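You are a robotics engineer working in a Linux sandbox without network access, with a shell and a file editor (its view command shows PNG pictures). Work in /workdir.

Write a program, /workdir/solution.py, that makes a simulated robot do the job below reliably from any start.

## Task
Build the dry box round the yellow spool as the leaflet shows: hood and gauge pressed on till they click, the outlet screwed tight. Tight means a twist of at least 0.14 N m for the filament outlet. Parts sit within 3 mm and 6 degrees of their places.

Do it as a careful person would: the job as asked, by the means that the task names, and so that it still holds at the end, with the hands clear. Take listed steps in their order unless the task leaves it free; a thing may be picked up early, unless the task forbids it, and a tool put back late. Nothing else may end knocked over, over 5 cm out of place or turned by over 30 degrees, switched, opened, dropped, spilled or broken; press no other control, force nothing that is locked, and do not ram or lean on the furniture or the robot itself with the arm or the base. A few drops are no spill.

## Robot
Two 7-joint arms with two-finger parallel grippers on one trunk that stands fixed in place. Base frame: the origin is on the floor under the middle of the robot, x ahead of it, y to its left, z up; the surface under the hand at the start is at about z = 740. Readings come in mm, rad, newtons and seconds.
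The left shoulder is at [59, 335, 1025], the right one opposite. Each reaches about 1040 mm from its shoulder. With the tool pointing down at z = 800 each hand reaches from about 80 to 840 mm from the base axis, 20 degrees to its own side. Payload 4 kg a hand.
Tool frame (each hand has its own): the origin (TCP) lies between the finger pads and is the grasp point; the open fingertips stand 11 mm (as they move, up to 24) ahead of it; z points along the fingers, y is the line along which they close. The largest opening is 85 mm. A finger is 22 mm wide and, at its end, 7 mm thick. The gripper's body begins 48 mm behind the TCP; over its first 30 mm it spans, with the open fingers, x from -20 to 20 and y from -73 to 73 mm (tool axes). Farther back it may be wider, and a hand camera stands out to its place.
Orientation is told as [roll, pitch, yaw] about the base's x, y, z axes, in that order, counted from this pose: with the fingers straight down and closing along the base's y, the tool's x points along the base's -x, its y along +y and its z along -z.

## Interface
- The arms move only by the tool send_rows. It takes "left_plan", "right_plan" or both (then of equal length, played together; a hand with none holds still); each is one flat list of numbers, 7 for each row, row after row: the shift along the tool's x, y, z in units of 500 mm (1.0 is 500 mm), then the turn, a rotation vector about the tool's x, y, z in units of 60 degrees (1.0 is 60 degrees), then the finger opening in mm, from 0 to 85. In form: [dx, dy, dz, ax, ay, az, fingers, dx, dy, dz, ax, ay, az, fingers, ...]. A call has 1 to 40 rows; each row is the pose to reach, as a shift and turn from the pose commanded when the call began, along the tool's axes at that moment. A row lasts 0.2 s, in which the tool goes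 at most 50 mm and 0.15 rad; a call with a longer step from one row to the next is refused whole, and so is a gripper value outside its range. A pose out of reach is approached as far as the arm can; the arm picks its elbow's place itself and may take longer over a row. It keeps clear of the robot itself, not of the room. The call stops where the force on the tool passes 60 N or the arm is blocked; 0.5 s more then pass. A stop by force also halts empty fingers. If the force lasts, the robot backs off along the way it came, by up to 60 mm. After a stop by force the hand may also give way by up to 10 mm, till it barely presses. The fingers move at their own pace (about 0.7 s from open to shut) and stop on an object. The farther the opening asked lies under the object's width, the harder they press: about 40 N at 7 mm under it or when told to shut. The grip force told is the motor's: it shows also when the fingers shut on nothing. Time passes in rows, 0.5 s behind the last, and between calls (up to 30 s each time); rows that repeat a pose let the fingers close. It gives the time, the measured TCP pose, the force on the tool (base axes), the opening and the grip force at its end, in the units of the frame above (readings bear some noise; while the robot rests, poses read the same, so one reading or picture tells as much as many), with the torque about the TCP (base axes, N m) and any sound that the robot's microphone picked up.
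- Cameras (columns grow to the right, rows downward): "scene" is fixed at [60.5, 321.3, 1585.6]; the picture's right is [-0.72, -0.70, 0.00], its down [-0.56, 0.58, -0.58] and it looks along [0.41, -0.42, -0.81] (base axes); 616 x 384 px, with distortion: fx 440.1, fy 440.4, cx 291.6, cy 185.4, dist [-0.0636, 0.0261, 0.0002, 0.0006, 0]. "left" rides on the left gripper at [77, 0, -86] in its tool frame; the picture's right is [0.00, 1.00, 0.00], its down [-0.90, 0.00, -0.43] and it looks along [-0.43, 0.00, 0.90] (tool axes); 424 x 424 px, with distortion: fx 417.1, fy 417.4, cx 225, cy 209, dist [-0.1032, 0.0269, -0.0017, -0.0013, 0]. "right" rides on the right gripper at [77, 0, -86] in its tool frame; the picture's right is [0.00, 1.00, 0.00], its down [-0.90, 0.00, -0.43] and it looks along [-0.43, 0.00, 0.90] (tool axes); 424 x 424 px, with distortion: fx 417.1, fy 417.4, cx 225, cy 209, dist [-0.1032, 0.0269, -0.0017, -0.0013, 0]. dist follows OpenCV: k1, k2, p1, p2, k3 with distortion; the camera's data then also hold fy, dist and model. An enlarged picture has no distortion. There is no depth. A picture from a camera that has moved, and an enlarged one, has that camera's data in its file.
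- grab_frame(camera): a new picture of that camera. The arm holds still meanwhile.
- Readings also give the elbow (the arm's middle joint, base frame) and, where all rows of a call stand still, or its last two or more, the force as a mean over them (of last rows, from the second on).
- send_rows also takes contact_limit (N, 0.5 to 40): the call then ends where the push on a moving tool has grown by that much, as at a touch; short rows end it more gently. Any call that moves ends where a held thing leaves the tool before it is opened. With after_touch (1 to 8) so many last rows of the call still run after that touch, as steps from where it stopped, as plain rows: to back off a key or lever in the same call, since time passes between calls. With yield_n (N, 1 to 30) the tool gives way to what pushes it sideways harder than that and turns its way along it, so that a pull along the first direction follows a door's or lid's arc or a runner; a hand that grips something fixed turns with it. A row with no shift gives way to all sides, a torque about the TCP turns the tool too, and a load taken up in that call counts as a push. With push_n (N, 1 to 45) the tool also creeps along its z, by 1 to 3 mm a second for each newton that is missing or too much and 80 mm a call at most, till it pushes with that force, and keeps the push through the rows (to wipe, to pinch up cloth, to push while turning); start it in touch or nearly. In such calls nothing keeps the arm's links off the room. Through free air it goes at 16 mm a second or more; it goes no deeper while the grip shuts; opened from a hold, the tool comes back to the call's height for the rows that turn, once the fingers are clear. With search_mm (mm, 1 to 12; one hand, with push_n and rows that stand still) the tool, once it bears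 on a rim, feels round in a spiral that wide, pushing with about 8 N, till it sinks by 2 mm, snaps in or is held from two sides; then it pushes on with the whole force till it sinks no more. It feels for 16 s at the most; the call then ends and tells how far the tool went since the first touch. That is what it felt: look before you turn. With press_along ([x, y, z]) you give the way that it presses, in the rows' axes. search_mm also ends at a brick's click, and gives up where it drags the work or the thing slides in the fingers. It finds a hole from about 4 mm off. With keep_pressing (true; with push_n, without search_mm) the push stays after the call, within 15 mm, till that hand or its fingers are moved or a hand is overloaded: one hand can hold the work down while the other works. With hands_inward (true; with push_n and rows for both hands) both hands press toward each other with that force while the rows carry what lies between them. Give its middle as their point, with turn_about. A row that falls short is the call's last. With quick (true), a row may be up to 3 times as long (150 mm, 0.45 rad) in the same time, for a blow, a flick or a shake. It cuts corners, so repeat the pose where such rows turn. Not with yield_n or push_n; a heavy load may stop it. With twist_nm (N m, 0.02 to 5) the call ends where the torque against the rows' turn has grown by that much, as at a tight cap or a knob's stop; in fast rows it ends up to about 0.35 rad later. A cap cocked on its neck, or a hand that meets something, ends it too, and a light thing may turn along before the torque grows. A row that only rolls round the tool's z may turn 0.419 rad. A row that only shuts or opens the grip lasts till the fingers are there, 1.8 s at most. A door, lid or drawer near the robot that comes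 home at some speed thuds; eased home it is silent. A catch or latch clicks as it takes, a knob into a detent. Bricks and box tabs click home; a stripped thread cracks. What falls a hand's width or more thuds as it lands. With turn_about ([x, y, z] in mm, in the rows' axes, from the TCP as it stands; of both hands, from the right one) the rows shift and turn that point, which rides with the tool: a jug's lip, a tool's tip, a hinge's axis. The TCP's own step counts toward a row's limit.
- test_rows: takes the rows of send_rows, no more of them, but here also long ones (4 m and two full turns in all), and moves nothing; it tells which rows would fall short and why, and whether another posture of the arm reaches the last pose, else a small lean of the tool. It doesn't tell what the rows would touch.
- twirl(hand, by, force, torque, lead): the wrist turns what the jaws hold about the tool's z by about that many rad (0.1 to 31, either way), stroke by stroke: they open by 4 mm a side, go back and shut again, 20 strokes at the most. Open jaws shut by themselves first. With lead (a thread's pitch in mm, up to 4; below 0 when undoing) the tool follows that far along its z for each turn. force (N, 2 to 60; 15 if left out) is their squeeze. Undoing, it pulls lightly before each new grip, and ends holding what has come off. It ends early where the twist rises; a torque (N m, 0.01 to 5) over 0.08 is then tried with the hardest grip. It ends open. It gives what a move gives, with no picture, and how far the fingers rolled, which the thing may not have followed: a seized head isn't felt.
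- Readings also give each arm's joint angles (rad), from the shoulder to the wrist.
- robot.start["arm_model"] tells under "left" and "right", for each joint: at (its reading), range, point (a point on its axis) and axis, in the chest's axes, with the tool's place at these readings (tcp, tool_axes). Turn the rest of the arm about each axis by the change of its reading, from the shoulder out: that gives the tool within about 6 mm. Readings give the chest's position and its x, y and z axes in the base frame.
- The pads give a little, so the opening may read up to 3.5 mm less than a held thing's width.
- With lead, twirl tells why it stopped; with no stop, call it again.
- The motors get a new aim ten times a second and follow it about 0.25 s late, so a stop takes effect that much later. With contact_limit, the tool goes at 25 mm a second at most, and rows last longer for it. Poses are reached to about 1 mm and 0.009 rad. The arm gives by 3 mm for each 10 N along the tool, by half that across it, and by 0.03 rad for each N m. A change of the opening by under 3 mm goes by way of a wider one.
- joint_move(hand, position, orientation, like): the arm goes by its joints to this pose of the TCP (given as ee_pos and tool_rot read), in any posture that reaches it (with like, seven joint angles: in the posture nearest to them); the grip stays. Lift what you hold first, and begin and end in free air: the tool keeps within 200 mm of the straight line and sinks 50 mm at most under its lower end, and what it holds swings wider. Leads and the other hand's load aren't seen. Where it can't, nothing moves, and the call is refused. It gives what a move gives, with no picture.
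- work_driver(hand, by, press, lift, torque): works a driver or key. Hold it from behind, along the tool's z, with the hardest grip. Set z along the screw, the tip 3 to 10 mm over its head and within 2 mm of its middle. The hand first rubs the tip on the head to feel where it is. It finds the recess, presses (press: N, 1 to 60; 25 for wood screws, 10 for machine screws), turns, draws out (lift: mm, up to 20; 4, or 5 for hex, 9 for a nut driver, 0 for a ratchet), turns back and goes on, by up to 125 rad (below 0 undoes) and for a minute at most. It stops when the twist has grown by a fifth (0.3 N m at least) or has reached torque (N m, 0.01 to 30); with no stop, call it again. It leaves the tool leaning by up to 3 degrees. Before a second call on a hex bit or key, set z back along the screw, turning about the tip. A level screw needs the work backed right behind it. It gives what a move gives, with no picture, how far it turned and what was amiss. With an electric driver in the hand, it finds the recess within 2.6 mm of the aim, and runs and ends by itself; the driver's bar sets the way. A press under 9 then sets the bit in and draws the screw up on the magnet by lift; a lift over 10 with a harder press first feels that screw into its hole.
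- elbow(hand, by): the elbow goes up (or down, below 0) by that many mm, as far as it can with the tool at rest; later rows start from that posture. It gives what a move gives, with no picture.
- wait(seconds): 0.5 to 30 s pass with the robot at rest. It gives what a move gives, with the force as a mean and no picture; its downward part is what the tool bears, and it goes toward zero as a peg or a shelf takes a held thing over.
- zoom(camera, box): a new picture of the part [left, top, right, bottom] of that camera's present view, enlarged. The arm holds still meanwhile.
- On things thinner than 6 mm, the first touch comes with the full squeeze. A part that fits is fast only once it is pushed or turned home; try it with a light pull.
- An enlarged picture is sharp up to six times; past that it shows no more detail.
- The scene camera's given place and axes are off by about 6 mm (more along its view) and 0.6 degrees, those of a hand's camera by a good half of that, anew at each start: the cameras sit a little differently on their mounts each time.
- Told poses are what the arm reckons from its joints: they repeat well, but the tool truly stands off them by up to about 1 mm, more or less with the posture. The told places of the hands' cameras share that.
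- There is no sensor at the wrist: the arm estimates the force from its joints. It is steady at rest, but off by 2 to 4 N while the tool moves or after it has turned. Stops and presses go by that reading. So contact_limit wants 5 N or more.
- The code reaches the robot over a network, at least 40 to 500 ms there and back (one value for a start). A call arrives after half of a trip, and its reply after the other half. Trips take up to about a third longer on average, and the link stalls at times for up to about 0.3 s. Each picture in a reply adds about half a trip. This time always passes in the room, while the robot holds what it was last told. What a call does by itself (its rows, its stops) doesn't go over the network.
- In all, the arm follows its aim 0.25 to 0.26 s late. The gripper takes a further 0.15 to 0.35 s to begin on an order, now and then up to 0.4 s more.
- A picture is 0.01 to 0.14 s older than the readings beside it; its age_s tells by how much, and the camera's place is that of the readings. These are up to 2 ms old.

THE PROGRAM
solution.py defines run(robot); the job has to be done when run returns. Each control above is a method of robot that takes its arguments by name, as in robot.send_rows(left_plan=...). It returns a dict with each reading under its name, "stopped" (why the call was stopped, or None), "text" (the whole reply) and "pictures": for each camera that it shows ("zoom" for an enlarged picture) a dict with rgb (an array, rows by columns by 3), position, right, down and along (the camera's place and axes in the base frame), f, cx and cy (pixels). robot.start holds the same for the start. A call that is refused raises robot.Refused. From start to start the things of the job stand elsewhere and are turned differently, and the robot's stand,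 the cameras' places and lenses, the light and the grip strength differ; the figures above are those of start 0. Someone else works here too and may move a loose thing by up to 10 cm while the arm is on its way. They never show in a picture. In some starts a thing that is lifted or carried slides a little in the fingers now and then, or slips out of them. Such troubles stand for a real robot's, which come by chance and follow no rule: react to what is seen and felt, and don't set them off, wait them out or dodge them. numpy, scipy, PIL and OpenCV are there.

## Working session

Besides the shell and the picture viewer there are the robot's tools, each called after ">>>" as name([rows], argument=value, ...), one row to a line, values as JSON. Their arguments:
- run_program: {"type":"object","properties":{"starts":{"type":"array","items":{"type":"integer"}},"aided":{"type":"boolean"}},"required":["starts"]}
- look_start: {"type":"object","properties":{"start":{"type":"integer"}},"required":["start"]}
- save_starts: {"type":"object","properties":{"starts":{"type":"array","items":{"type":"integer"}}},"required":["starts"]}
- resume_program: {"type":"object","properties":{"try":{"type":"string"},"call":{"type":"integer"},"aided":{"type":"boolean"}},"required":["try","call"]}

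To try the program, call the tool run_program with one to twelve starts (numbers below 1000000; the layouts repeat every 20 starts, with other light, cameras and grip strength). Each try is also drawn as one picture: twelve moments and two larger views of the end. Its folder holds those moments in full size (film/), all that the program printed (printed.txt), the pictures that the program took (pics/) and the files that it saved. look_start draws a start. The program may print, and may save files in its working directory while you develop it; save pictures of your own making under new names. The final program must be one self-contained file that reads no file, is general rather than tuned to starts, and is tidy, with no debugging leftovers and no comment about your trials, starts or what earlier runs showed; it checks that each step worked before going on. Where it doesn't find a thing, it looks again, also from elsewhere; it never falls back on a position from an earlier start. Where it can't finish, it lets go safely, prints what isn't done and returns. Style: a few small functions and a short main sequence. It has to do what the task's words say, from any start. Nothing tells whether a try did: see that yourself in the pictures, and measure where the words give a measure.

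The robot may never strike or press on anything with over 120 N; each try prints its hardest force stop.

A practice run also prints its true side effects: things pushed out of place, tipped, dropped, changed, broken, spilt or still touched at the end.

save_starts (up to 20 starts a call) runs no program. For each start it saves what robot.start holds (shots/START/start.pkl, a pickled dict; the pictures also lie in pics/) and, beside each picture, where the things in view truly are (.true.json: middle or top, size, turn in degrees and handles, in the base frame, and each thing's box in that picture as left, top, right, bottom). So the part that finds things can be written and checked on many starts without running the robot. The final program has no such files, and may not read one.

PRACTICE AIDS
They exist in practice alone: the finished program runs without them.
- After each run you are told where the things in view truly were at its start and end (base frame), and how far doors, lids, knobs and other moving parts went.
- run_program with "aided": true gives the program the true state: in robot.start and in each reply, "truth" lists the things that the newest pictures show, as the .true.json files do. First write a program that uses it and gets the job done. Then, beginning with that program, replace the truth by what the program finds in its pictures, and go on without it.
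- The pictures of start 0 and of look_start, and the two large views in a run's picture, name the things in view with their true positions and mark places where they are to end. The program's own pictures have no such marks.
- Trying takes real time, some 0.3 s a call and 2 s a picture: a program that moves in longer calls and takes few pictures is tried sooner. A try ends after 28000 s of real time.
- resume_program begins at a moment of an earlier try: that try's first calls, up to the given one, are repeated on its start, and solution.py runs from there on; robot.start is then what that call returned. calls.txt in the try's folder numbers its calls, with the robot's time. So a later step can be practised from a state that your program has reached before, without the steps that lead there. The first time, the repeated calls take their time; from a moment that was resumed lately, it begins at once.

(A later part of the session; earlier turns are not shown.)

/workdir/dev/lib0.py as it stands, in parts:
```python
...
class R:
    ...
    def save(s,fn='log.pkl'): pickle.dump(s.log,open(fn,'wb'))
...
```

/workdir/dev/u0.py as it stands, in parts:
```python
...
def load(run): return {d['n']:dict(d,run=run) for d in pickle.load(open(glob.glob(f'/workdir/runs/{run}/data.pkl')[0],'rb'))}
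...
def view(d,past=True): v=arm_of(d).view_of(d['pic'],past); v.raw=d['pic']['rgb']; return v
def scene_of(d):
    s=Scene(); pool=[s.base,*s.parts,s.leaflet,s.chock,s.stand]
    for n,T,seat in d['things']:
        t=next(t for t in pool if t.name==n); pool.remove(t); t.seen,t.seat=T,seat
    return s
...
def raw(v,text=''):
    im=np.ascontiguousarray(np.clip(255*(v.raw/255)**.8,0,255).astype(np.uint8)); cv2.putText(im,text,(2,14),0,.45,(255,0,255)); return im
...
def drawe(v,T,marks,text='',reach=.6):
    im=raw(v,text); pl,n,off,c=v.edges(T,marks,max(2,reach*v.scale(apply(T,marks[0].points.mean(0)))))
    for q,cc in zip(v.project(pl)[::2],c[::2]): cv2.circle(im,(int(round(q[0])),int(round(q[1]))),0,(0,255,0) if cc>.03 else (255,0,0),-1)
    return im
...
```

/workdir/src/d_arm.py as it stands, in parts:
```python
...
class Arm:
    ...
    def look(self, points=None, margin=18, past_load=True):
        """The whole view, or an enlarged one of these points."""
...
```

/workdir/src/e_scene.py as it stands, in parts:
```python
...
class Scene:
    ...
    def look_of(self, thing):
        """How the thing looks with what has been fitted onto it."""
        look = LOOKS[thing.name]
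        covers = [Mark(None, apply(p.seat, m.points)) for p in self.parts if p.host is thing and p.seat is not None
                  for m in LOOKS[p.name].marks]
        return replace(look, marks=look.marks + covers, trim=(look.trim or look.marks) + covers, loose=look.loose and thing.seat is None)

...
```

>>> run_program(starts=[2,6,15,16,18,0,3,4,8,9], aided=true)

```text
start 2: the program ran to its end; ended at 647 s after 307 calls; force stops 0; side effects: none; picture: runs/036_start2/film.png
truly, at the start (base frame, mm): dry box base middle [519.0, -28.0, 760.0], turned -93.0 degrees; spool roller middle [365.0, 57.0, 753.0], turned -106.0 degrees; spool roller middle [524.0, 233.0, 753.0], turned -63.0 degrees; desiccant pod middle [669.0, -34.0, 749.0], turned -88.0 degrees; small filament spool middle [595.0, 139.0, 817.0], turned -18.0 degrees; dry box hood middle [514.0, -245.0, 840.0], turned -100.0 degrees; humidity gauge middle [410.0, -263.0, 749.0], turned -172.0 degrees; filament outlet middle [433.0, -17.0, 754.0], turned -174.0 degrees; outlet stand middle [375.0, -80.0, 747.0], turned -90.0 degrees; spool chock middle [595.0, 139.0, 753.0], turned -18.0 degrees; dry box leaflet middle [844.0, -42.0, 873.0], turned -83.0 degrees; red motor lead middle [499.0, -500.0, 743.0]; red plug middle [375.0, -474.0, 746.0], turned 90.0 degrees
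truly, at the end (base frame, mm): dry box base middle [519.0, -28.0, 760.0], turned -93.0 degrees; spool roller middle [518.0, -71.0, 774.0], turned -93.0 degrees; spool roller middle [522.0, 14.0, 774.0], turned -93.0 degrees; desiccant pod middle [519.0, -29.0, 759.0], turned -74.0 degrees; small filament spool middle [519.0, -28.0, 842.0], turned -93.0 degrees; dry box hood middle [519.0, -28.0, 850.0], turned -93.0 degrees; humidity gauge middle [522.0, 22.0, 931.0], turned -140.0 degrees; filament outlet middle [516.0, -82.0, 936.0], turned 156.0 degrees; red plug middle [375.0, -526.0, 746.0], turned 90.0 degrees; red plug middle [375.0, -474.0, 746.0], turned 90.0 degrees; red motor lead middle [499.0, -500.0, 743.0]; green plug middle [359.0, -669.0, 746.0], turned 0.0 degrees; green plug middle [411.0, -669.0, 746.0], turned 0.0 degrees; stepper driver unit middle [510.0, -765.0, 757.0], turned -90.0 degrees
Trouble with the gauge: the fingers missed it
The dry box is built.
real 846 pics 79

start 6: the program ran to its end; ended at 612 s after 282 calls; force stops 0; side effects: none; picture: runs/036_start6/film.png
truly, at the start (base frame, mm): dry box base middle [504.0, 13.0, 760.0], turned -71.0 degrees; spool roller middle [387.0, 232.0, 753.0], turned -67.0 degrees; spool roller middle [314.0, 307.0, 753.0], turned -111.0 degrees; desiccant pod middle [379.0, 90.0, 749.0], turned 29.0 degrees; small filament spool middle [515.0, 300.0, 817.0], turned -47.0 degrees; dry box hood middle [366.0, -137.0, 840.0], turned -93.0 degrees; humidity gauge middle [274.0, -70.0, 749.0], turned 150.0 degrees; filament outlet middle [453.0, -189.0, 754.0], turned -57.0 degrees; spool chock middle [515.0, 300.0, 753.0], turned -47.0 degrees; outlet stand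 middle [275.0, 20.0, 747.0], turned -90.0 degrees; dry box leaflet middle [748.0, 134.0, 873.0], turned -96.0 degrees; red motor lead middle [399.0, -400.0, 743.0]
truly, at the end (base frame, mm): dry box base middle [509.0, 15.0, 760.0], turned -77.0 degrees; spool roller middle [499.0, 57.0, 774.0], turned -77.0 degrees; desiccant pod middle [509.0, 15.0, 759.0], turned 16.0 degrees; small filament spool middle [508.0, 15.0, 842.0], turned -77.0 degrees; dry box hood middle [509.0, 15.0, 850.0], turned -76.0 degrees; humidity gauge middle [497.0, 64.0, 931.0], turned 133.0 degrees; filament outlet middle [522.0, -37.0, 936.0], turned -26.0 degrees; green plug middle [311.0, -569.0, 746.0], turned 0.0 degrees; stepper driver unit middle [410.0, -665.0, 757.0], turned -90.0 degrees; red motor lead middle [399.0, -400.0, 743.0]; green plug middle [259.0, -569.0, 746.0], turned 0.0 degrees; red plug middle [275.0, -426.0, 746.0], turned 90.0 degrees; motor test rig middle [510.0, -665.0, 776.0], turned -90.0 degrees; red plug middle [275.0, -374.0, 746.0], turned 90.0 degrees; green motor lead middle [285.0, -694.0, 743.0]; spool chock middle [515.0, 300.0, 753.0], turned -47.0 degrees
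The dry box is built.
real 809 pics 78

start 15: the program ran to its end; ended at 640 s after 376 calls; force stops 7, the hardest at 68 N; side effects: none; picture: runs/036_start15/film.png
truly, at the start (base frame, mm): dry box base middle [537.0, 39.0, 760.0], turned 112.0 degrees; spool roller middle [356.0, 100.0, 753.0], turned -58.0 degrees; spool roller middle [399.0, 280.0, 753.0], turned -102.0 degrees; desiccant pod middle [504.0, -132.0, 749.0], turned -75.0 degrees; small filament spool middle [518.0, 247.0, 817.0], turned -49.0 degrees; dry box hood middle [619.0, -237.0, 840.0], turned 18.0 degrees; humidity gauge middle [354.0, -202.0, 749.0], turned 137.0 degrees; filament outlet middle [574.0, -97.0, 754.0], turned 65.0 degrees; spool chock middle [518.0, 247.0, 753.0], turned -49.0 degrees; outlet stand middle [375.0, -30.0, 747.0], turned -90.0 degrees
truly, at the end (base frame, mm): dry box base middle [550.0, 39.0, 760.0], turned 122.0 degrees; spool roller middle [573.0, 3.0, 774.0], turned 122.0 degrees; small filament spool middle [551.0, 40.0, 841.0], turned -58.0 degrees; filament outlet middle [574.0, -97.0, 754.0], turned 65.0 degrees; red plug middle [375.0, -476.0, 746.0], turned 90.0 degrees; red plug middle [375.0, -424.0, 746.0], turned 90.0 degrees; green plug middle [359.0, -620.0, 746.0], turned 0.0 degrees; green plug middle [411.0, -620.0, 746.0], turned 0.0 degrees; red motor lead middle [499.0, -450.0, 743.0]; stepper driver unit middle [510.0, -715.0, 757.0], turned -90.0 degrees; green motor lead middle [385.0, -744.0, 743.0]
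Trouble with the hood: the base was not where it had been
Trouble with the hood: the base was not where it had been
Trouble with the outlet: stopped in row 8 (right hand): the force on the tool passed its limit at 65 N (the readings are from after the stop)
Trouble with the outlet: stopped in row 7 (right hand): the force on the tool passed its limit at 64 N (the readings are from after the stop)
Trouble with the outlet: stopped in row 8 (right hand): the force on the tool passed its limit at 67 N (the readings are from after the stop)
Trouble with the outlet: stopped in row 8 (right hand): the force on the tool passed its limit at 63 N (the readings are from after the stop)
Trouble with the outlet: stopped in row 8 (right hand): the force on the tool passed its limit at 64 N (the readings are from after the stop)
Trouble with the outlet: stopped in row 7 (right hand): the force on the tool passed its limit at 63 N (the readings are from after the stop)
Trouble with the outlet: stopped in row 8 (right hand): the force on the tool passed its limit at 68 N (the readings are from after the stop)
Not done: the outlet could not be fitted. Still to fit: outlet
real 905 pics 126

start 16: the program ran to its end; ended at 134 s after 79 calls; force stops 0; side effects: none; picture: runs/036_start16/film.png
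truly, at the start (base frame, mm): dry box base middle [419.0, 11.0, 760.0], turned 94.0 degrees; spool roller middle [308.0, 104.0, 753.0], turned -61.0 degrees; spool roller middle [375.0, 175.0, 753.0], turned -92.0 degrees; desiccant pod middle [275.0, -4.0, 749.0], turned -97.0 degrees; small filament spool middle [544.0, 128.0, 817.0], turned -53.0 degrees; dry box hood middle [425.0, -327.0, 840.0], turned -87.0 degrees; humidity gauge middle [367.0, -157.0, 749.0], turned -109.0 degrees; filament outlet middle [239.0, -166.0, 754.0], turned 44.0 degrees; spool chock middle [544.0, 128.0, 753.0], turned -53.0 degrees; dry box leaflet middle [771.0, -2.0, 873.0], turned -92.0 degrees; outlet stand middle [275.0, -80.0, 747.0], turned -90.0 degrees; red motor lead middle [399.0, -500.0, 743.0]
truly, at the end (base frame, mm): dry box base middle [419.0, 11.0, 760.0], turned 94.0 degrees; spool roller middle [375.0, 175.0, 753.0], turned -92.0 degrees; desiccant pod middle [420.0, 11.0, 759.0], turned -150.0 degrees; small filament spool middle [544.0, 128.0, 817.0], turned -53.0 degrees; dry box hood middle [425.0, -327.0, 840.0], turned -87.0 degrees; filament outlet middle [239.0, -166.0, 754.0], turned 44.0 degrees; red motor lead middle [399.0, -500.0, 743.0]; red plug middle [275.0, -526.0, 746.0], turned 90.0 degrees; red plug middle [275.0, -474.0, 746.0], turned 90.0 degrees; green plug middle [311.0, -670.0, 746.0], turned 0.0 degrees; green plug middle [259.0, -670.0, 746.0], turned 0.0 degrees; stepper driver unit middle [410.0, -765.0, 757.0], turned -90.0 degrees; motor test rig middle [510.0, -765.0, 776.0], turned -90.0 degrees
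Trouble with the pod: stopped in row 16 (left hand): the held thing left the tool
Trouble with the pod: no hand can take it
Trouble with the pod: no hand can take it
Trouble with the pod: no hand can take it
Trouble with the pod: no hand can take it
Trouble with the pod: no hand can take it
Trouble with the pod: no hand can take it
Not done: the pod could not be fitted. Still to fit: pod, roller, roller, spool, hood, gauge, outlet
real 185 pics 36

start 18: the program ran to its end; ended at 603 s after 287 calls; force stops 0; side effects: none; picture: runs/036_start18/film.png
truly, at the start (base frame, mm): dry box base middle [469.0, 27.0, 760.0], turned 112.0 degrees; spool roller middle [341.0, 119.0, 753.0], turned -91.0 degrees; desiccant pod middle [303.0, 51.0, 749.0], turned 126.0 degrees; small filament spool middle [539.0, 197.0, 817.0], turned -31.0 degrees; dry box hood middle [382.0, -320.0, 840.0], turned -75.0 degrees; humidity gauge middle [353.0, -173.0, 749.0], turned 137.0 degrees; filament outlet middle [581.0, -30.0, 754.0], turned -165.0 degrees; spool chock middle [539.0, 197.0, 753.0], turned -31.0 degrees; outlet stand middle [325.0, -80.0, 747.0], turned -90.0 degrees; dry box leaflet middle [750.0, -49.0, 873.0], turned -92.0 degrees
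truly, at the end (base frame, mm): dry box base middle [472.0, 28.0, 760.0], turned 106.0 degrees; small filament spool middle [472.0, 28.0, 841.0], turned -74.0 degrees; dry box hood middle [472.0, 28.0, 850.0], turned -74.0 degrees; humidity gauge middle [459.0, 76.0, 931.0], turned 158.0 degrees; filament outlet middle [487.0, -24.0, 936.0], turned 136.0 degrees; red plug middle [325.0, -526.0, 746.0], turned 90.0 degrees; red plug middle [325.0, -474.0, 746.0], turned 90.0 degrees; red motor lead middle [449.0, -500.0, 743.0]; green plug middle [361.0, -670.0, 746.0], turned 0.0 degrees; green plug middle [309.0, -670.0, 746.0], turned 0.0 degrees; stepper driver unit middle [460.0, -765.0, 757.0], turned -90.0 degrees
The dry box is built.
real 815 pics 70

start 0: the program ran to its end; ended at 613 s after 290 calls; force stops 0; side effects: none; picture: runs/036_start0/film.png
truly, at the start (base frame, mm): dry box base middle [402.0, -61.0, 760.0], turned 29.0 degrees; spool roller middle [298.0, 64.0, 753.0], turned -63.0 degrees; spool roller middle [368.0, 143.0, 753.0], turned -86.0 degrees; desiccant pod middle [259.0, -204.0, 749.0], turned -137.0 degrees; small filament spool middle [482.0, 127.0, 817.0], turned -59.0 degrees; dry box hood middle [415.0, -293.0, 840.0], turned 109.0 degrees; humidity gauge middle [302.0, -309.0, 749.0], turned 146.0 degrees; filament outlet middle [272.0, -139.0, 754.0], turned -17.0 degrees; spool chock middle [482.0, 127.0, 753.0], turned -59.0 degrees; red motor lead middle [399.0, -500.0, 743.0]; dry box leaflet middle [733.0, 0.0, 873.0], turned -86.0 degrees; red plug middle [275.0, -474.0, 746.0], turned 90.0 degrees; red plug middle [275.0, -526.0, 746.0], turned 90.0 degrees; outlet stand middle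 [275.0, -80.0, 747.0], turned -90.0 degrees
truly, at the end (base frame, mm): dry box base middle [404.0, -62.0, 760.0], turned 23.0 degrees; spool roller middle [364.0, -78.0, 774.0], turned -157.0 degrees; spool roller middle [442.0, -44.0, 774.0], turned -157.0 degrees; desiccant pod middle [404.0, -62.0, 759.0], turned -82.0 degrees; small filament spool middle [404.0, -62.0, 842.0], turned -157.0 degrees; dry box hood middle [404.0, -62.0, 850.0], turned -156.0 degrees; humidity gauge middle [449.0, -42.0, 931.0], turned 169.0 degrees; filament outlet middle [354.0, -84.0, 936.0], turned 53.0 degrees; red motor lead middle [399.0, -500.0, 743.0]; red plug middle [275.0, -526.0, 746.0], turned 90.0 degrees; red plug middle [275.0, -474.0, 746.0], turned 90.0 degrees; green plug middle [311.0, -669.0, 746.0], turned 0.0 degrees; green plug middle [259.0, -669.0, 746.0], turned 0.0 degrees; stepper driver unit middle [410.0, -765.0, 757.0], turned -90.0 degrees; motor test rig middle [510.0, -765.0, 776.0], turned -90.0 degrees
The dry box is built.
real 828 pics 73

start 3: the program ran to its end; ended at 313 s after 187 calls; force stops 0; side effects: none; picture: runs/036_start3/film.png
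truly, at the start (base frame, mm): dry box base middle [605.0, -83.0, 760.0], turned -78.0 degrees; spool roller middle [357.0, 205.0, 753.0], turned -128.0 degrees; spool roller middle [454.0, 196.0, 753.0], turned -100.0 degrees; desiccant pod middle [501.0, 112.0, 749.0], turned 90.0 degrees; small filament spool middle [554.0, 290.0, 817.0], turned -6.0 degrees; dry box hood middle [484.0, -151.0, 840.0], turned 87.0 degrees; humidity gauge middle [363.0, -163.0, 749.0], turned -130.0 degrees; filament outlet middle [439.0, 316.0, 754.0], turned -119.0 degrees; spool chock middle [554.0, 290.0, 753.0], turned -6.0 degrees; red motor lead middle [499.0, -400.0, 743.0]; outlet stand middle [375.0, 20.0, 747.0], turned -90.0 degrees; red plug middle [375.0, -374.0, 746.0], turned 90.0 degrees; dry box leaflet middle [828.0, -30.0, 873.0], turned -101.0 degrees; red plug middle [375.0, -426.0, 746.0], turned 90.0 degrees
truly, at the end (base frame, mm): dry box base middle [605.0, -83.0, 760.0], turned -78.0 degrees; spool roller middle [357.0, 205.0, 753.0], turned -128.0 degrees; spool roller middle [454.0, 196.0, 753.0], turned -100.0 degrees; desiccant pod middle [440.0, 90.0, 749.0], turned 76.0 degrees; small filament spool middle [554.0, 290.0, 817.0], turned -6.0 degrees; humidity gauge middle [363.0, -163.0, 749.0], turned -130.0 degrees; filament outlet middle [439.0, 316.0, 754.0], turned -119.0 degrees; green plug middle [359.0, -569.0, 746.0], turned 0.0 degrees; green plug middle [411.0, -569.0, 746.0], turned 0.0 degrees; red plug middle [375.0, -426.0, 746.0], turned 90.0 degrees; stepper driver unit middle [510.0, -665.0, 757.0], turned -90.0 degrees; red motor lead middle [499.0, -400.0, 743.0]; green motor lead middle [385.0, -694.0, 743.0]; motor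 test rig middle [610.0, -665.0, 776.0], turned -90.0 degrees
Trouble with the pod: the right hand fell short
Trouble with the pod: the right hand fell short
Trouble with the pod: the right hand fell short
Trouble with the pod: the right hand fell short
Trouble with the pod: stopped in row 22 (right hand): the held thing left the tool
Trouble with the pod: the right hand fell short
Trouble with the pod: the right hand fell short
Not done: the pod could not be fitted. Still to fit: pod, roller, roller, spool, hood, gauge, outlet
real 381 pics 54

start 4: the program ran to its end; ended at 358 s after 202 calls; force stops 0; side effects: db outlet on the floor; db cup was pushed out of place; picture: runs/036_start4/film.png
truly, at the start (base frame, mm): dry box base middle [551.0, 27.0, 760.0], turned 165.0 degrees; spool roller middle [342.0, 73.0, 753.0], turned -122.0 degrees; spool roller middle [320.0, 165.0, 753.0], turned -93.0 degrees; desiccant pod middle [377.0, -250.0, 749.0], turned 117.0 degrees; small filament spool middle [486.0, 197.0, 817.0], turned -11.0 degrees; dry box hood middle [539.0, -293.0, 840.0], turned -48.0 degrees; humidity gauge middle [308.0, -108.0, 749.0], turned 142.0 degrees; filament outlet middle [421.0, -102.0, 754.0], turned -47.0 degrees; spool chock middle [486.0, 197.0, 753.0], turned -11.0 degrees; outlet stand middle [325.0, -30.0, 747.0], turned -90.0 degrees; dry box leaflet middle [808.0, -9.0, 873.0], turned -94.0 degrees; red motor lead middle [449.0, -450.0, 743.0]
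truly, at the end (base frame, mm): dry box base middle [551.0, 27.0, 760.0], turned 165.0 degrees; spool roller middle [510.0, 39.0, 774.0], turned 164.0 degrees; spool roller middle [591.0, 16.0, 774.0], turned -15.0 degrees; desiccant pod middle [551.0, 28.0, 759.0], turned 14.0 degrees; small filament spool middle [551.0, 28.0, 842.0], turned -16.0 degrees; dry box hood middle [399.0, -59.0, 778.0], turned -131.0 degrees; humidity gauge middle [278.0, -143.0, 749.0], turned 164.0 degrees; red plug middle [325.0, -476.0, 746.0], turned 90.0 degrees; green plug middle [361.0, -620.0, 746.0], turned 0.0 degrees; red motor lead middle [449.0, -450.0, 743.0]; red plug middle [325.0, -424.0, 746.0], turned 90.0 degrees; green plug middle [309.0, -620.0, 746.0], turned 0.0 degrees; stepper driver unit middle [460.0, -715.0, 757.0], turned -90.0 degrees; green motor lead middle [335.0, -744.0, 743.0]; motor test rig middle [560.0, -715.0, 776.0], turned -90.0 degrees
Trouble with the hood: stopped in row 24 (right hand): the held thing left the tool
Not done: the hood is nowhere to be seen. Still to fit: hood, gauge, outlet
real 444 pics 70

start 8: the program ran to its end; ended at 722 s after 421 calls; force stops 0; side effects: none; picture: runs/036_start8/film.png
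truly, at the start (base frame, mm): dry box base middle [588.0, 0.0, 760.0], turned -73.0 degrees; spool roller middle [413.0, 34.0, 753.0], turned -61.0 degrees; spool roller middle [499.0, 266.0, 753.0], turned -111.0 degrees; desiccant pod middle [466.0, -138.0, 749.0], turned 128.0 degrees; small filament spool middle [613.0, 246.0, 817.0], turned -48.0 degrees; dry box hood middle [637.0, -293.0, 840.0], turned 16.0 degrees; humidity gauge middle [611.0, -167.0, 749.0], turned 130.0 degrees; filament outlet middle [717.0, 140.0, 754.0], turned -129.0 degrees; spool chock middle [613.0, 246.0, 753.0], turned -48.0 degrees; outlet stand middle [425.0, -30.0, 747.0], turned -90.0 degrees; red plug middle [425.0, -424.0, 746.0], turned 90.0 degrees; red motor lead middle [549.0, -450.0, 743.0]; red plug middle [425.0, -476.0, 746.0], turned 90.0 degrees; dry box leaflet middle [887.0, -10.0, 873.0], turned -91.0 degrees
truly, at the end (base frame, mm): dry box base middle [588.0, 0.0, 760.0], turned -73.0 degrees; spool roller middle [601.0, -41.0, 774.0], turned -73.0 degrees; spool roller middle [576.0, 40.0, 774.0], turned -73.0 degrees; small filament spool middle [588.0, 0.0, 842.0], turned -73.0 degrees; dry box hood middle [588.0, 0.0, 850.0], turned 107.0 degrees; humidity gauge middle [603.0, -48.0, 931.0], turned 140.0 degrees; filament outlet middle [680.0, 107.0, 753.0], turned -61.0 degrees; red plug middle [425.0, -476.0, 746.0], turned 90.0 degrees; green plug middle [409.0, -619.0, 746.0], turned 0.0 degrees; red plug middle [425.0, -424.0, 746.0], turned 90.0 degrees; green plug middle [461.0, -619.0, 746.0], turned 0.0 degrees; red motor lead middle [549.0, -450.0, 743.0]; green motor lead middle [435.0, -744.0, 743.0]; stepper driver unit middle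 [560.0, -715.0, 757.0], turned -90.0 degrees
Trouble with the roller: stopped in row 8 (right hand): the held thing left the tool
Trouble with the hood: the base was not where it had been
Trouble with the hood: the base was not where it had been
Trouble with the outlet: stopped in row 10 (left hand): the held thing left the tool
Trouble with the outlet: no hand can take it
Trouble with the outlet: no hand can take it
Trouble with the outlet: no hand can take it
Trouble with the outlet: no hand can take it
Trouble with the outlet: no hand can take it
Trouble with the outlet: no hand can take it
Not done: the outlet could not be fitted. Still to fit: outlet
real 1055 pics 157

start 9: the program ran to its end; ended at 580 s after 291 calls; force stops 0; side effects: none; picture: runs/036_start9/film.png
truly, at the start (base frame, mm): dry box base middle [393.0, -50.0, 760.0], turned -93.0 degrees; spool roller middle [406.0, 112.0, 753.0], turned -104.0 degrees; spool roller middle [286.0, 203.0, 753.0], turned -86.0 degrees; desiccant pod middle [524.0, -39.0, 749.0], turned 110.0 degrees; small filament spool middle [478.0, 202.0, 817.0], turned -22.0 degrees; dry box hood middle [505.0, -314.0, 840.0], turned 25.0 degrees; humidity gauge middle [303.0, -196.0, 749.0], turned 102.0 degrees; filament outlet middle [490.0, -127.0, 754.0], turned -94.0 degrees; spool chock middle [478.0, 202.0, 753.0], turned -22.0 degrees; outlet stand middle [275.0, -80.0, 747.0], turned -90.0 degrees; dry box leaflet middle [762.0, 58.0, 873.0], turned -88.0 degrees; red motor lead middle [399.0, -500.0, 743.0]; red plug middle [275.0, -474.0, 746.0], turned 90.0 degrees
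truly, at the end (base frame, mm): dry box base middle [391.0, -49.0, 760.0], turned -94.0 degrees; spool roller middle [394.0, -7.0, 774.0], turned -94.0 degrees; small filament spool middle [391.0, -49.0, 842.0], turned -94.0 degrees; dry box hood middle [391.0, -49.0, 850.0], turned 86.0 degrees; humidity gauge middle [387.0, -99.0, 931.0], turned 109.0 degrees; filament outlet middle [395.0, 4.0, 936.0], turned -95.0 degrees; red motor lead middle [399.0, -500.0, 743.0]; red plug middle [275.0, -526.0, 746.0], turned 90.0 degrees; red plug middle [275.0, -474.0, 746.0], turned 90.0 degrees; green plug middle [311.0, -669.0, 746.0], turned 0.0 degrees; green plug middle [259.0, -669.0, 746.0], turned 0.0 degrees; stepper driver unit middle [410.0, -765.0, 757.0], turned -90.0 degrees; motor test rig middle [510.0, -765.0, 776.0], turned -90.0 degrees
The dry box is built.
real 802 pics 76
```

```bash
cd /workdir; sed -n '/PICK hood/,$p' runs/036_start15/log.txt | cut -c1-150 | head -75; echo; sed -n '/SURVEY done/,$p' runs/036_start3/log.txt | cut -c1-150 | head -16; sed -n '30,48p' runs/036_start3/joints.txt | cut -c1-140
```

```text
 162  269.6 PICK hood right [ 622. -236.  942.] twist 3.28 lean 0.0 cost 54 True
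 167  277.3    grip 0.57 [   3.3   -0.2 -201.4] lean [0. 0.] w 16.0  [-0.  -0.6  1.4] -0.4 truetilt 0
 170  287.7    grip 0.49 [   3.2    0.2 -201.4] lean [0.1 0. ] w 16.0  [-0.6  0.4  1.8] 0.2 truetilt 0
 171  287.7    track base False 0.22 [538  40 760] yaw 112 tilt 0 ERR [-0.5  0.1 -0. ] 0.2 truetilt 0
 172  287.7    examine base 0.16 [538  39 760] yaw 112 tilt 0 ERR [-0.5 -0.3  0. ] 0.2 truetilt 0
 174  287.7    examine base 0.62 [255  84 760] yaw 90 tilt 0 ERR [-283.4   44.7   -0. ] -22.0 truetilt 0
 175  287.7    examine base 0.61 [255  29 760] yaw 90 tilt 0 ERR [-283.3  -10.5    0. ] -21.9 truetilt 0
 177  297.5    grip 0.49 [   3.1    0.2 -201.3] lean [0.2 0. ] w 16.0  [-0.5 -0.1  1.6] 0.0 truetilt 0
 178  297.5    track base False 0.04 [253  80 760] yaw 90 tilt 0 ERR [ -41.6 -284.8   -0.3] -22.4 truetilt 0
 179  297.5    examine base 0.16 [239  41 760] yaw 90 tilt 0 ERR [-299.2    2.     0. ] -21.8 truetilt 0
 182  303.7    grip 0.51 [   3.     0.2 -201.3] lean [0.1 0. ] w 16.0  [-0.2 -0.1  1.6] 0.0 truetilt 0
 183  303.7    track base False 0.02 [255  91 760] yaw 91 tilt 0 ERR [ -52.7 -283.    -0.3] -21.2 truetilt 0
 184  303.7    examine base 0.09 [185  59 760] yaw 37 tilt 0 ERR [-352.8   20.2   -0. ] -75.4 truetilt 0
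 187  308.7    grip 0.61 [   3.1    0.3 -201.2] lean [0.2 0. ] w 16.0  [ 0.  -0.1  1.3] 0.0 truetilt 0
 188  308.7    track base False 0.02 [254  78 760] yaw 90 tilt 0 ERR [ -39.6 -283.7   -0.2] -21.8 truetilt 0
 189  308.7    examine base 0.24 [255 144 760] yaw 90 tilt 0 ERR [-283.4  105.    -0. ] -22.0 truetilt 0
 191  308.7    examine base 0.49 [537  41 760] yaw 112 tilt 0 ERR [-1.2  2.2  0. ] 0.1 truetilt 0
 193  321.7    grip 0.57 [   2.8    0.5 -201.3] lean [0.2 0. ] w 16.0  [-3.2 -1.3  3.9] -0.1 truetilt 1
 197  327.8   LOWER hood False proud 4.9 F 12.01 lag [ 0.1 -0.5  5.8] stretch 561
 205  343.9    examine base 0.91 [552  39 760] yaw 121 tilt 0 ERR [ 0.7 -0.2  0. ] -0.4 truetilt 0
 205  343.9 SURVEY done
 205  343.9 PRINT Trouble with the hood: the base was not where it had been
 208  355.3    examine hood 0.96 [ 557 -242  840] yaw 30 tilt 0 ERR [-0.1 -0.3  0. ] 0.2 truetilt 0
 210  357.0    examine hood 0.94 [ 557 -242  840] yaw 30 tilt 0 ERR [-0.4 -0.2  0. ] 0.1 truetilt 0
 210  357.0 PICK hood right [ 560. -240.  943.] twist 3.49 lean 0.0 cost 77 True
 215  364.4    grip 0.60 [   3.2   -0.1 -201.2] lean [0.1 0. ] w 16.0  [-0.7 -0.9  1.8] 0.0 truetilt 0
 217  373.6    grip 0.55 [   3.     0.3 -201.2] lean [0.2 0. ] w 16.0  [-0.3  0.5  1.7] -0.6 truetilt 0
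 218  373.6    track base False 0.24 [552  40 760] yaw 121 tilt 0 ERR [-0.1  1.2  0. ] -0.4 truetilt 0
 219  373.6    examine base 0.17 [552  39 760] yaw 120 tilt 0 ERR [ 0.8 -0.2  0. ] -0.5 truetilt 0
 221  373.6    examine base 0.55 [255 -20 760] yaw 90 tilt 0 ERR [-295.7  -58.8   -0. ] -30.9 truetilt 0
 223  382.3    grip 0.57 [   3.     0.4 -201.1] lean [0.2 0. ] w 16.0  [-0.8 -0.7  1.3] 0.0 truetilt 0
 224  382.3    track base False 0.07 [252 -21 760] yaw 91 tilt 0 ERR [  58.5 -299.2   -0.2] -29.6 truetilt 0
 225  382.3    examine base 0.09 [213  43 760] yaw 123 tilt 0 ERR [-338.     3.7    0. ] 1.8 truetilt 0
 228  388.3    grip 0.55 [   2.9    0.4 -201. ] lean [0.2 0. ] w 16.0  [-0.4 -0.3  1.4] 0.0 truetilt 0
 229  388.3    track base False 0.03 [261 -13 760] yaw 90 tilt 0 ERR [  50.4 -289.9   -2.1] -31.1 truetilt 0
 230  388.3    examine base 0.11 [156  17 760] yaw 156 tilt 0 ERR [-394.8  -22.     0. ] 34.8 truetilt 0
 233  393.7    grip 0.58 [   2.9    0.4 -201. ] lean [0.2 0.1] w 16.0  [-0.2 -0.7  1.7] 0.0 truetilt 0
 234  393.7    track base False 0.02 [254 -27 760] yaw 90 tilt 0 ERR [  64.7 -297.2   -2.2] -30.9 truetilt 0
 235  393.7    examine base 0.31 [255  74 760] yaw 90 tilt 0 ERR [-296.4   35.    -0. ] -31.0 truetilt 0
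 238  405.2    grip 0.60 [   3.2   -0.  -205. ] lean [0.2 0.1] w 16.0  [-0.6 -1.6  1.4] -0.1 truetilt 0
 247  418.8   LOWER hood False proud 2.0 F 24.24 lag [-0.3 -0.4 16.3] stretch 560
 255  435.0    examine base 0.91 [552  39 760] yaw 121 tilt 0 ERR [ 0.1 -0.3  0. ] -0.2 truetilt 0
 255  435.0 SURVEY done
 255  435.0 PRINT Trouble with the hood: the base was not where it had been
 258  446.4    examine hood 0.96 [ 560 -241  840] yaw 31 tilt 0 ERR [-0.3  0.2 -0. ] 0.5 truetilt 0
 260  453.4    examine hood 0.94 [ 560 -241  840] yaw 30 tilt 0 ERR [0.2 0.4 0. ] 0.3 truetilt 0
 260  453.4 PICK hood right [ 564. -239.  943.] twist 0.35 lean 0.0 cost 69 True
 265  460.7    grip 0.77 [  -4.3    0.1 -201.5] lean [0. 0.] w 16.0  [-0.3  0.2  1.3] 0.4 truetilt 0
 267  468.2    grip 0.88 [  -4.5   -0.2 -201.5] lean [-0.1  0.1] w 16.0  [0.1 0.2 0.9] 0.4 truetilt 0
 268  468.2    track base True 0.47 [552  39 760] yaw 121 tilt 0 ERR [-0.2 -0.3 -0. ] -0.2 truetilt 0
 271  477.0    grip 0.84 [  -4.5   -0.4 -201.5] lean [-0.1  0.1] w 16.0  [-0.1  0.3  1.2] -0.2 truetilt 0
 279  489.4        send_rows ['heard: snap'] [549.5, 43.3, 952.7]
 279  489.4   LOWER hood True proud 1.2 F 3.32 lag [-0.8  1.   2. ] stretch 661
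 285  500.3    examine gauge 0.99 [ 355 -202  749] yaw 3 tilt 0 ERR [ 1.1 -0.2  0.5]  truetilt 0
 287  502.5    examine gauge 0.99 [ 355 -202  749] yaw 3 tilt 0 ERR [ 0.9 -0.   0.5]  truetilt 0
 287  502.5 PICK gauge right [ 355. -202.  771.] twist 1.48 lean 0.0 cost 16 True
 292  510.4    grip 0.90 [  0.2  -0.  -31.9] lean [0. 0.] w 44.4  [ 0.5 -0.3  0.3]  truetilt 0
 294  517.5    grip 0.72 [  0.3  -0.1 -32.1] lean [-0.   0.1] w 44.4  [0.5 0.3 0. ]  truetilt 1
 295  517.5    track hood True 0.63 [553  40 850] yaw 120 tilt 0 ERR [ 0.7 -1.  -0. ] -1.4 truetilt 0
 297  520.0    grip 0.85 [  0.4  -0.1 -32.1] lean [-0.   0.1] w 44.4  [ 1.1 -0.4  0.8]  truetilt 1
 308  536.7        send_rows ['heard: snap'] [577.6, -3.8, 953.9]
 308  536.7   LOWER gauge True proud 0.3 F 4.02 lag [ 0.2 -0.4  1.6] stretch 656
 314  545.4    examine outlet 0.93 [574 -96 754] yaw -1 tilt 0 ERR [-0.1  0.9  0. ]  truetilt 0
 316  547.6    examine outlet 0.99 [574 -96 754] yaw -1 tilt 0 ERR [0.1 0.9 0. ]  truetilt 0
 316  547.6 PICK outlet right [574. -96. 772.] twist 1.39 lean 0.0 cost 181 True
 317  550.3        send_rows ['stopped in row 8 (right hand): the force on the tool passed its limit at 65 N (the readings are from after the'] [580.3
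 317  550.3 PRINT Trouble with the outlet: stopped in row 8 (right hand): the force on the tool passed its limit at 65 N (the readings are from after 
 323  557.8    examine outlet 0.91 [574 -96 754] yaw -1 tilt 0 ERR [0.1 0.8 0. ]  truetilt 0
 325  560.0    examine outlet 0.99 [574 -96 754] yaw -1 tilt 0 ERR [-0.2  1.1  0. ]  truetilt 0
 325  560.0 PICK outlet right [574. -96. 772.] twist 1.39 lean 0.0 cost 181 True
 326  562.6        send_rows ['stopped in row 7 (right hand): the force on the tool passed its limit at 64 N (the readings are from after the'] [579.6
 326  562.6 PRINT Trouble with the outlet: stopped in row 7 (right hand): the force on the tool passed its limit at 64 N (the readings are from after 
 332  570.4    examine outlet 0.91 [574 -97 754] yaw -1 tilt 0 ERR [0.1 0.3 0. ]  truetilt 0
 334  572.7    examine outlet 0.99 [574 -96 754] yaw -2 tilt 0 ERR [0.1 1.  0. ]  truetilt 0
 334  572.7 PICK outlet right [574. -96. 772.] twist 1.37 lean 0.0 cost 181 True

  57   80.8 SURVEY done
  60   99.2    examine pod 0.98 [501 112 749] yaw 3 tilt 0 ERR [-0.2  0.4  0. ]  truetilt 0
  62  101.4    examine pod 0.99 [501 112 749] yaw 3 tilt 0 ERR [-0.2 -0.1  0. ]  truetilt 0
  62  101.4 PICK pod right [501. 112. 770.] twist 4.76 lean 0.0 cost 13 True
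  67  109.0    grip 0.85 [ -0.8  -0.  -30.5] lean [0.  0.1] w 43.7  [-0.4  0.1  0.5]  truetilt 0
  68  114.4        send_rows ["right hand out of reach, approached as far as the arm can: row 22 (row 22: the arm would meet the robot's body"] [204.6
  68  114.4 PRINT Trouble with the pod: the right hand fell short
  71  121.1    grip 0.77 [ -0.8  -0.  -35.9] lean [ 0. -0.] w 43.7  [-0.5  0.2 -0.2]  truetilt 0
  76  128.3   LOWER pod True proud 0.2 F 7.09 lag [0.4 0.4 4.5] stretch 590
  82  135.9    examine pod 0.99 [470  91 749] yaw -60 tilt 0 ERR [-0.   0.7  0. ]  truetilt 0
  84  137.9    examine pod 0.99 [470  90 749] yaw -60 tilt 0 ERR [0.1 0.5 0. ]  truetilt 0
  84  137.9 PICK pod right [470.  90. 770.] twist 4.43 lean 0.0 cost 13 True
  89  145.5    grip 0.84 [ -0.    0.  -30.2] lean [0.2 0. ] w 43.7  [-0.4  0.2 -0.2]  truetilt 0
  90  150.9        send_rows ['right hand out of reach, approached as far as the arm can: row 20 (row 20: the arm would meet the other arm; s'] [203.0
  90  150.9 PRINT Trouble with the pod: the right hand fell short
  93  157.1    grip 0.87 [  0.    0.  -30.3] lean [ 0.3 -0. ] w 43.7  [-0.1  0.6 -1. ]  truetilt 0
74 send_ r [471  89 777] [-0.0, 0.0, -1.05] q [0.63, 0.96, -0.32, 1.28, 0.33, 0.95, 1.08] w 43.7 F [-0.5, -0.4, -0.1]
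75 send_ r [471  90 776] [0.0, 0.0, -1.05] q [0.63, 0.96, -0.32, 1.28, 0.33, 0.95, 1.08] w 43.7 F [-0.5, -0.2, 2.7]
76 send_ r [471  90 776] [0.0, 0.0, -1.05] q [0.63, 0.96, -0.32, 1.29, 0.33, 0.94, 1.08] w 43.7 F [-0.5, -1.4, 7.1]
77 send_ r [470  90 776] [0.0, 0.0, -1.05] q [0.63, 0.96, -0.32, 1.29, 0.33, 0.94, 1.08] w 43.7 F [0.5, 0.0, 2.4]
78 send_ r [470  90 775] [0.0, 0.0, -1.05] q [0.63, 0.96, -0.32, 1.29, 0.33, 0.94, 1.08] w 55.4 F [-0.2, -0.3, -0.5]
79 send_ r [471  89 820] [0.0, 0.0, -1.05] q [0.62, 0.9, -0.34, 1.26, 0.31, 1.03, 1.09] w 55.4 F [-1.1, -0.5, -0.4]
80 send_ r [470  89 856] [0.0, 0.0, -1.05] q [0.62, 0.86, -0.36, 1.23, 0.3, 1.11, 1.1] w 85.0 F [-2.5, -0.7, -0.2]
81 send_ r [ 455  116 1000] [0.0, 0.0, -1.05] q [0.69, 0.76, -0.38, 0.92, 0.26, 1.5, 1.11] w 85.0 F [-0.6, 0.1, -1.2]
83 send_ r [470  90 834] [-0.0, -0.0, -1.06] q [0.62, 0.88, -0.35, 1.24, 0.31, 1.07, 1.08] w 85.0 F [-0.8, 0.4, -0.6]
85 send_ r [470  91 794] [-0.0, -0.0, -1.06] q [0.63, 0.94, -0.34, 1.27, 0.33, 0.99, 1.07] w 61.2 F [-1.5, 1.1, -1.7]
86 send_ r [470  91 770] [-0.0, -0.0, -1.06] q [0.63, 0.97, -0.33, 1.28, 0.34, 0.94, 1.06] w 61.2 F [0.2, -1.2, 0.8]
87 send_ r [470  91 770] [-0.0, -0.0, -1.06] q [0.63, 0.97, -0.33, 1.28, 0.34, 0.94, 1.06] w 43.7 F [0.2, -1.2, 0.8]
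88 send_ r [470  90 786] [0.0, -0.0, -1.06] q [0.63, 0.95, -0.34, 1.28, 0.33, 0.97, 1.07] w 43.7 F [0.7, -0.8, -0.1]
90 send_ r [203 283 824] [-0.0, -0.0, -0.33] q [1.14, 1.02, -0.49, 1.03, 0.45, 1.19, 1.22] w 43.7 F [0.2, -1.4, 0.0]
91 send_ r [203 283 825] [-0.0, -0.0, -0.33] q [1.14, 1.02, -0.49, 1.03, 0.45, 1.2, 1.22] w 43.7 F [0.1, -1.3, 0.4]
92 send_ r [470  89 791] [-0.0, 0.0, -1.05] q [0.61, 0.94, -0.35, 1.27, 0.34, 0.98, 1.07] w 43.7 F [0.1, -0.9, 0.9]
94 send_ r [470  90 776] [-0.0, 0.0, -1.05] q [0.62, 0.97, -0.35, 1.28, 0.34, 0.96, 1.07] w 43.7 F [0.9, -1.7, 0.3]
95 send_ r [470  90 773] [-0.01, -0.0, -1.04] q [0.62, 0.97, -0.34, 1.27, 0.35, 0.96, 1.07] w 43.7 F [1.4, -2.0, 0.0]
96 send_ r [470  90 771] [-0.01, -0.0, -1.04] q [0.62, 0.98, -0.34, 1.27, 0.35, 0.96, 1.07] w 43.7 F [0.6, -1.6, 0.4]
```

View /workdir/runs/036_start15/film.png

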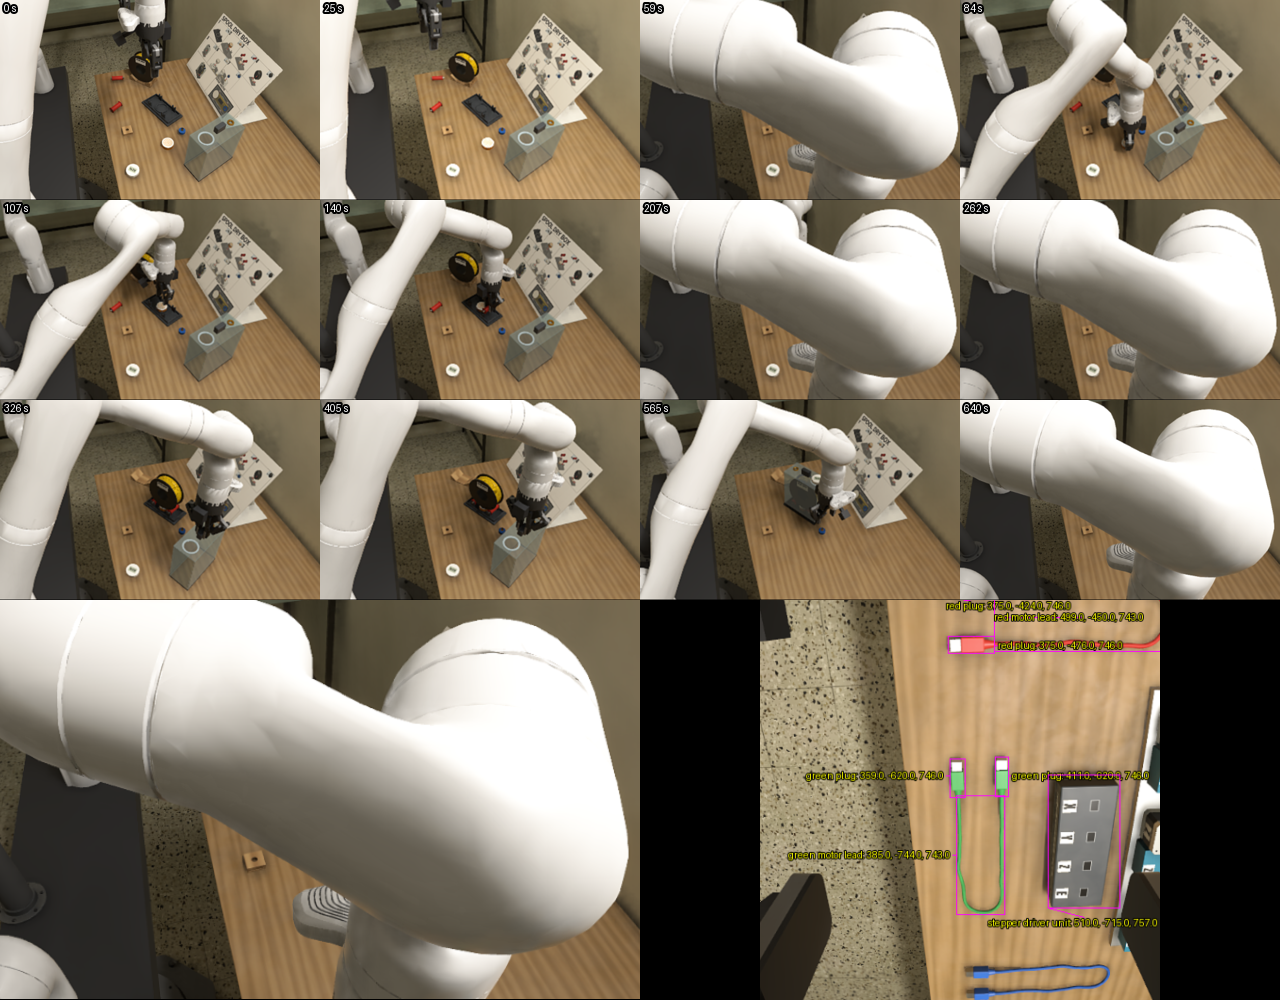

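```bash
cd /workdir; sed -n '1,/SURVEY done/p' runs/036_start3/log.txt | cut -c1-150 | grep -E "base|hood|leaf"; grep -E "^31[3-9]|^32[0-6]" runs/036_start15/joints.txt | cut -c1-140; grep "^ 317" runs/036_start15/log.txt | cut -c1-250; ls runs/036_start15/film; grep leaflet runs/036_start15/log.txt
```

```text
  25   34.0 leaflet 0.69 [829 -32 873] yaw -100 tilt 0
  28   36.7    examine base 0.54 [600 -79 760] yaw 102 tilt 0 ERR [-5.4  4.3 -0. ] -0.3 truetilt 0
  29   36.7    examine base 0.00 none
  38   45.5    examine base 0.47 [601 -80 760] yaw 101 tilt 0 ERR [-3.6  2.6  0. ] -0.9 truetilt 0
  44   60.6    examine base 0.43 [602 -78 760] yaw 102 tilt 0 ERR [-2.5  5.   0. ] -0.4 truetilt 0
  45   60.6    examine hood 0.84 [ 485 -151  840] yaw 87 tilt 0 ERR [0.5 0.1 0. ] 0.4 truetilt 0
  48   66.6    examine base 0.29 [616 -89 760] yaw 87 tilt 0 ERR [11.2 -6.1 -0. ] -14.9 truetilt 0
  49   66.6    examine base 0.27 [ 476 -607  760] yaw 167 tilt 0 ERR [-128.5 -524.     0. ] 64.5 truetilt 0
  55   80.8    examine base 0.58 [602 -79 760] yaw 102 tilt 0 ERR [-2.6  3.6  0. ] -0.4 truetilt 0
  56   80.8    examine base 0.58 [168 172 760] yaw 90 tilt 0 ERR [-437.   255.3    0. ] -12.0 truetilt 0
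  57   80.8    examine base 0.65 [168 308 760] yaw 90 tilt 0 ERR [-436.9  391.1    0. ] -12.0 truetilt 0
313 send_ r [ 582 -126 1000] [0.0, 0.0, 1.82] q [0.64, 0.67, 0.56, 1.12, -0.34, 1.44, -1.46] w 85.2 F [-1.3, -0.6, 0.1]
315 send_ r [575 -96 842] [-0.0, -0.02, 1.81] q [0.69, 0.83, 0.51, 1.37, -0.45, 1.06, -1.42] w 85.2 F [-1.0, -4.0, 11.8]
317 send_ r [580 -91 838] [-0.06, -0.1, 1.83] q [0.63, 0.8, 0.45, 1.43, -0.51, 0.96, -1.34] w 43.2 F [-1.7, -2.7, 1.0]
318 send_ r [580 -91 838] [-0.06, -0.08, 1.83] q [0.64, 0.8, 0.46, 1.42, -0.5, 0.97, -1.35] w 43.2 F [0.9, -3.0, 3.3]
319 send_ r [580 -91 838] [-0.06, -0.09, 1.83] q [0.64, 0.8, 0.46, 1.42, -0.5, 0.97, -1.35] w 57.1 F [-1.3, -3.0, 0.7]
320 send_ r [579 -94 883] [-0.06, -0.08, 1.83] q [0.65, 0.74, 0.48, 1.38, -0.46, 1.06, -1.38] w 57.1 F [-0.9, -1.2, 0.6]
321 send_ r [579 -95 918] [-0.06, -0.08, 1.83] q [0.65, 0.7, 0.5, 1.33, -0.44, 1.15, -1.41] w 85.2 F [-1.7, -0.2, -0.1]
322 send_ r [ 582 -124 1000] [-0.0, 0.01, 1.82] q [0.65, 0.67, 0.55, 1.12, -0.32, 1.44, -1.48] w 85.2 F [-0.5, -1.4, 1.2]
324 send_ r [574 -95 842] [-0.01, -0.02, 1.81] q [0.69, 0.82, 0.5, 1.37, -0.44, 1.04, -1.43] w 85.2 F [-3.2, -0.3, 10.9]
326 send_ r [580 -89 837] [-0.06, -0.1, 1.84] q [0.62, 0.79, 0.43, 1.44, -0.5, 0.95, -1.33] w 42.8 F [-1.7, -2.6, -0.4]
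 317  550.3        send_rows ['stopped in row 8 (right hand): the force on the tool passed its limit at 65 N (the readings are from after the'] [580.3, -91.0, 837.5]
 317  550.3 PRINT Trouble with the outlet: stopped in row 8 (right hand): the force on the tool passed its limit at 65 N (the readings are from after the stop)
00_0s.png
01_25s.png
02_59s.png
03_84s.png
04_107s.png
05_140s.png
06_207s.png
07_262s.png
08_326s.png
09_405s.png
10_565s.png
11_640s.png
  25   40.2 leaflet 0.67 [856  78 873] yaw -91 tilt 0
```

```bash
cd /workdir/dev; cat > y10.py <<'E'
from y0 import *
ims=[]
for run,ns in (('036_start15',(171,172,173,174)),('036_start3',(27,28))):
  D=load(run)
  for n in ns:
    d=D[n]; v=view(d); s=scene_of(d); h=s.base; look=s.look_of(h)
    ims.append(drawe(v,h.T,look.trim,f'{run} {n}') if h.T is not None else raw(v,str(n)))
save('/tmp/m.png',ims,3)
E
python y10.py
```

```text
(no output)
```

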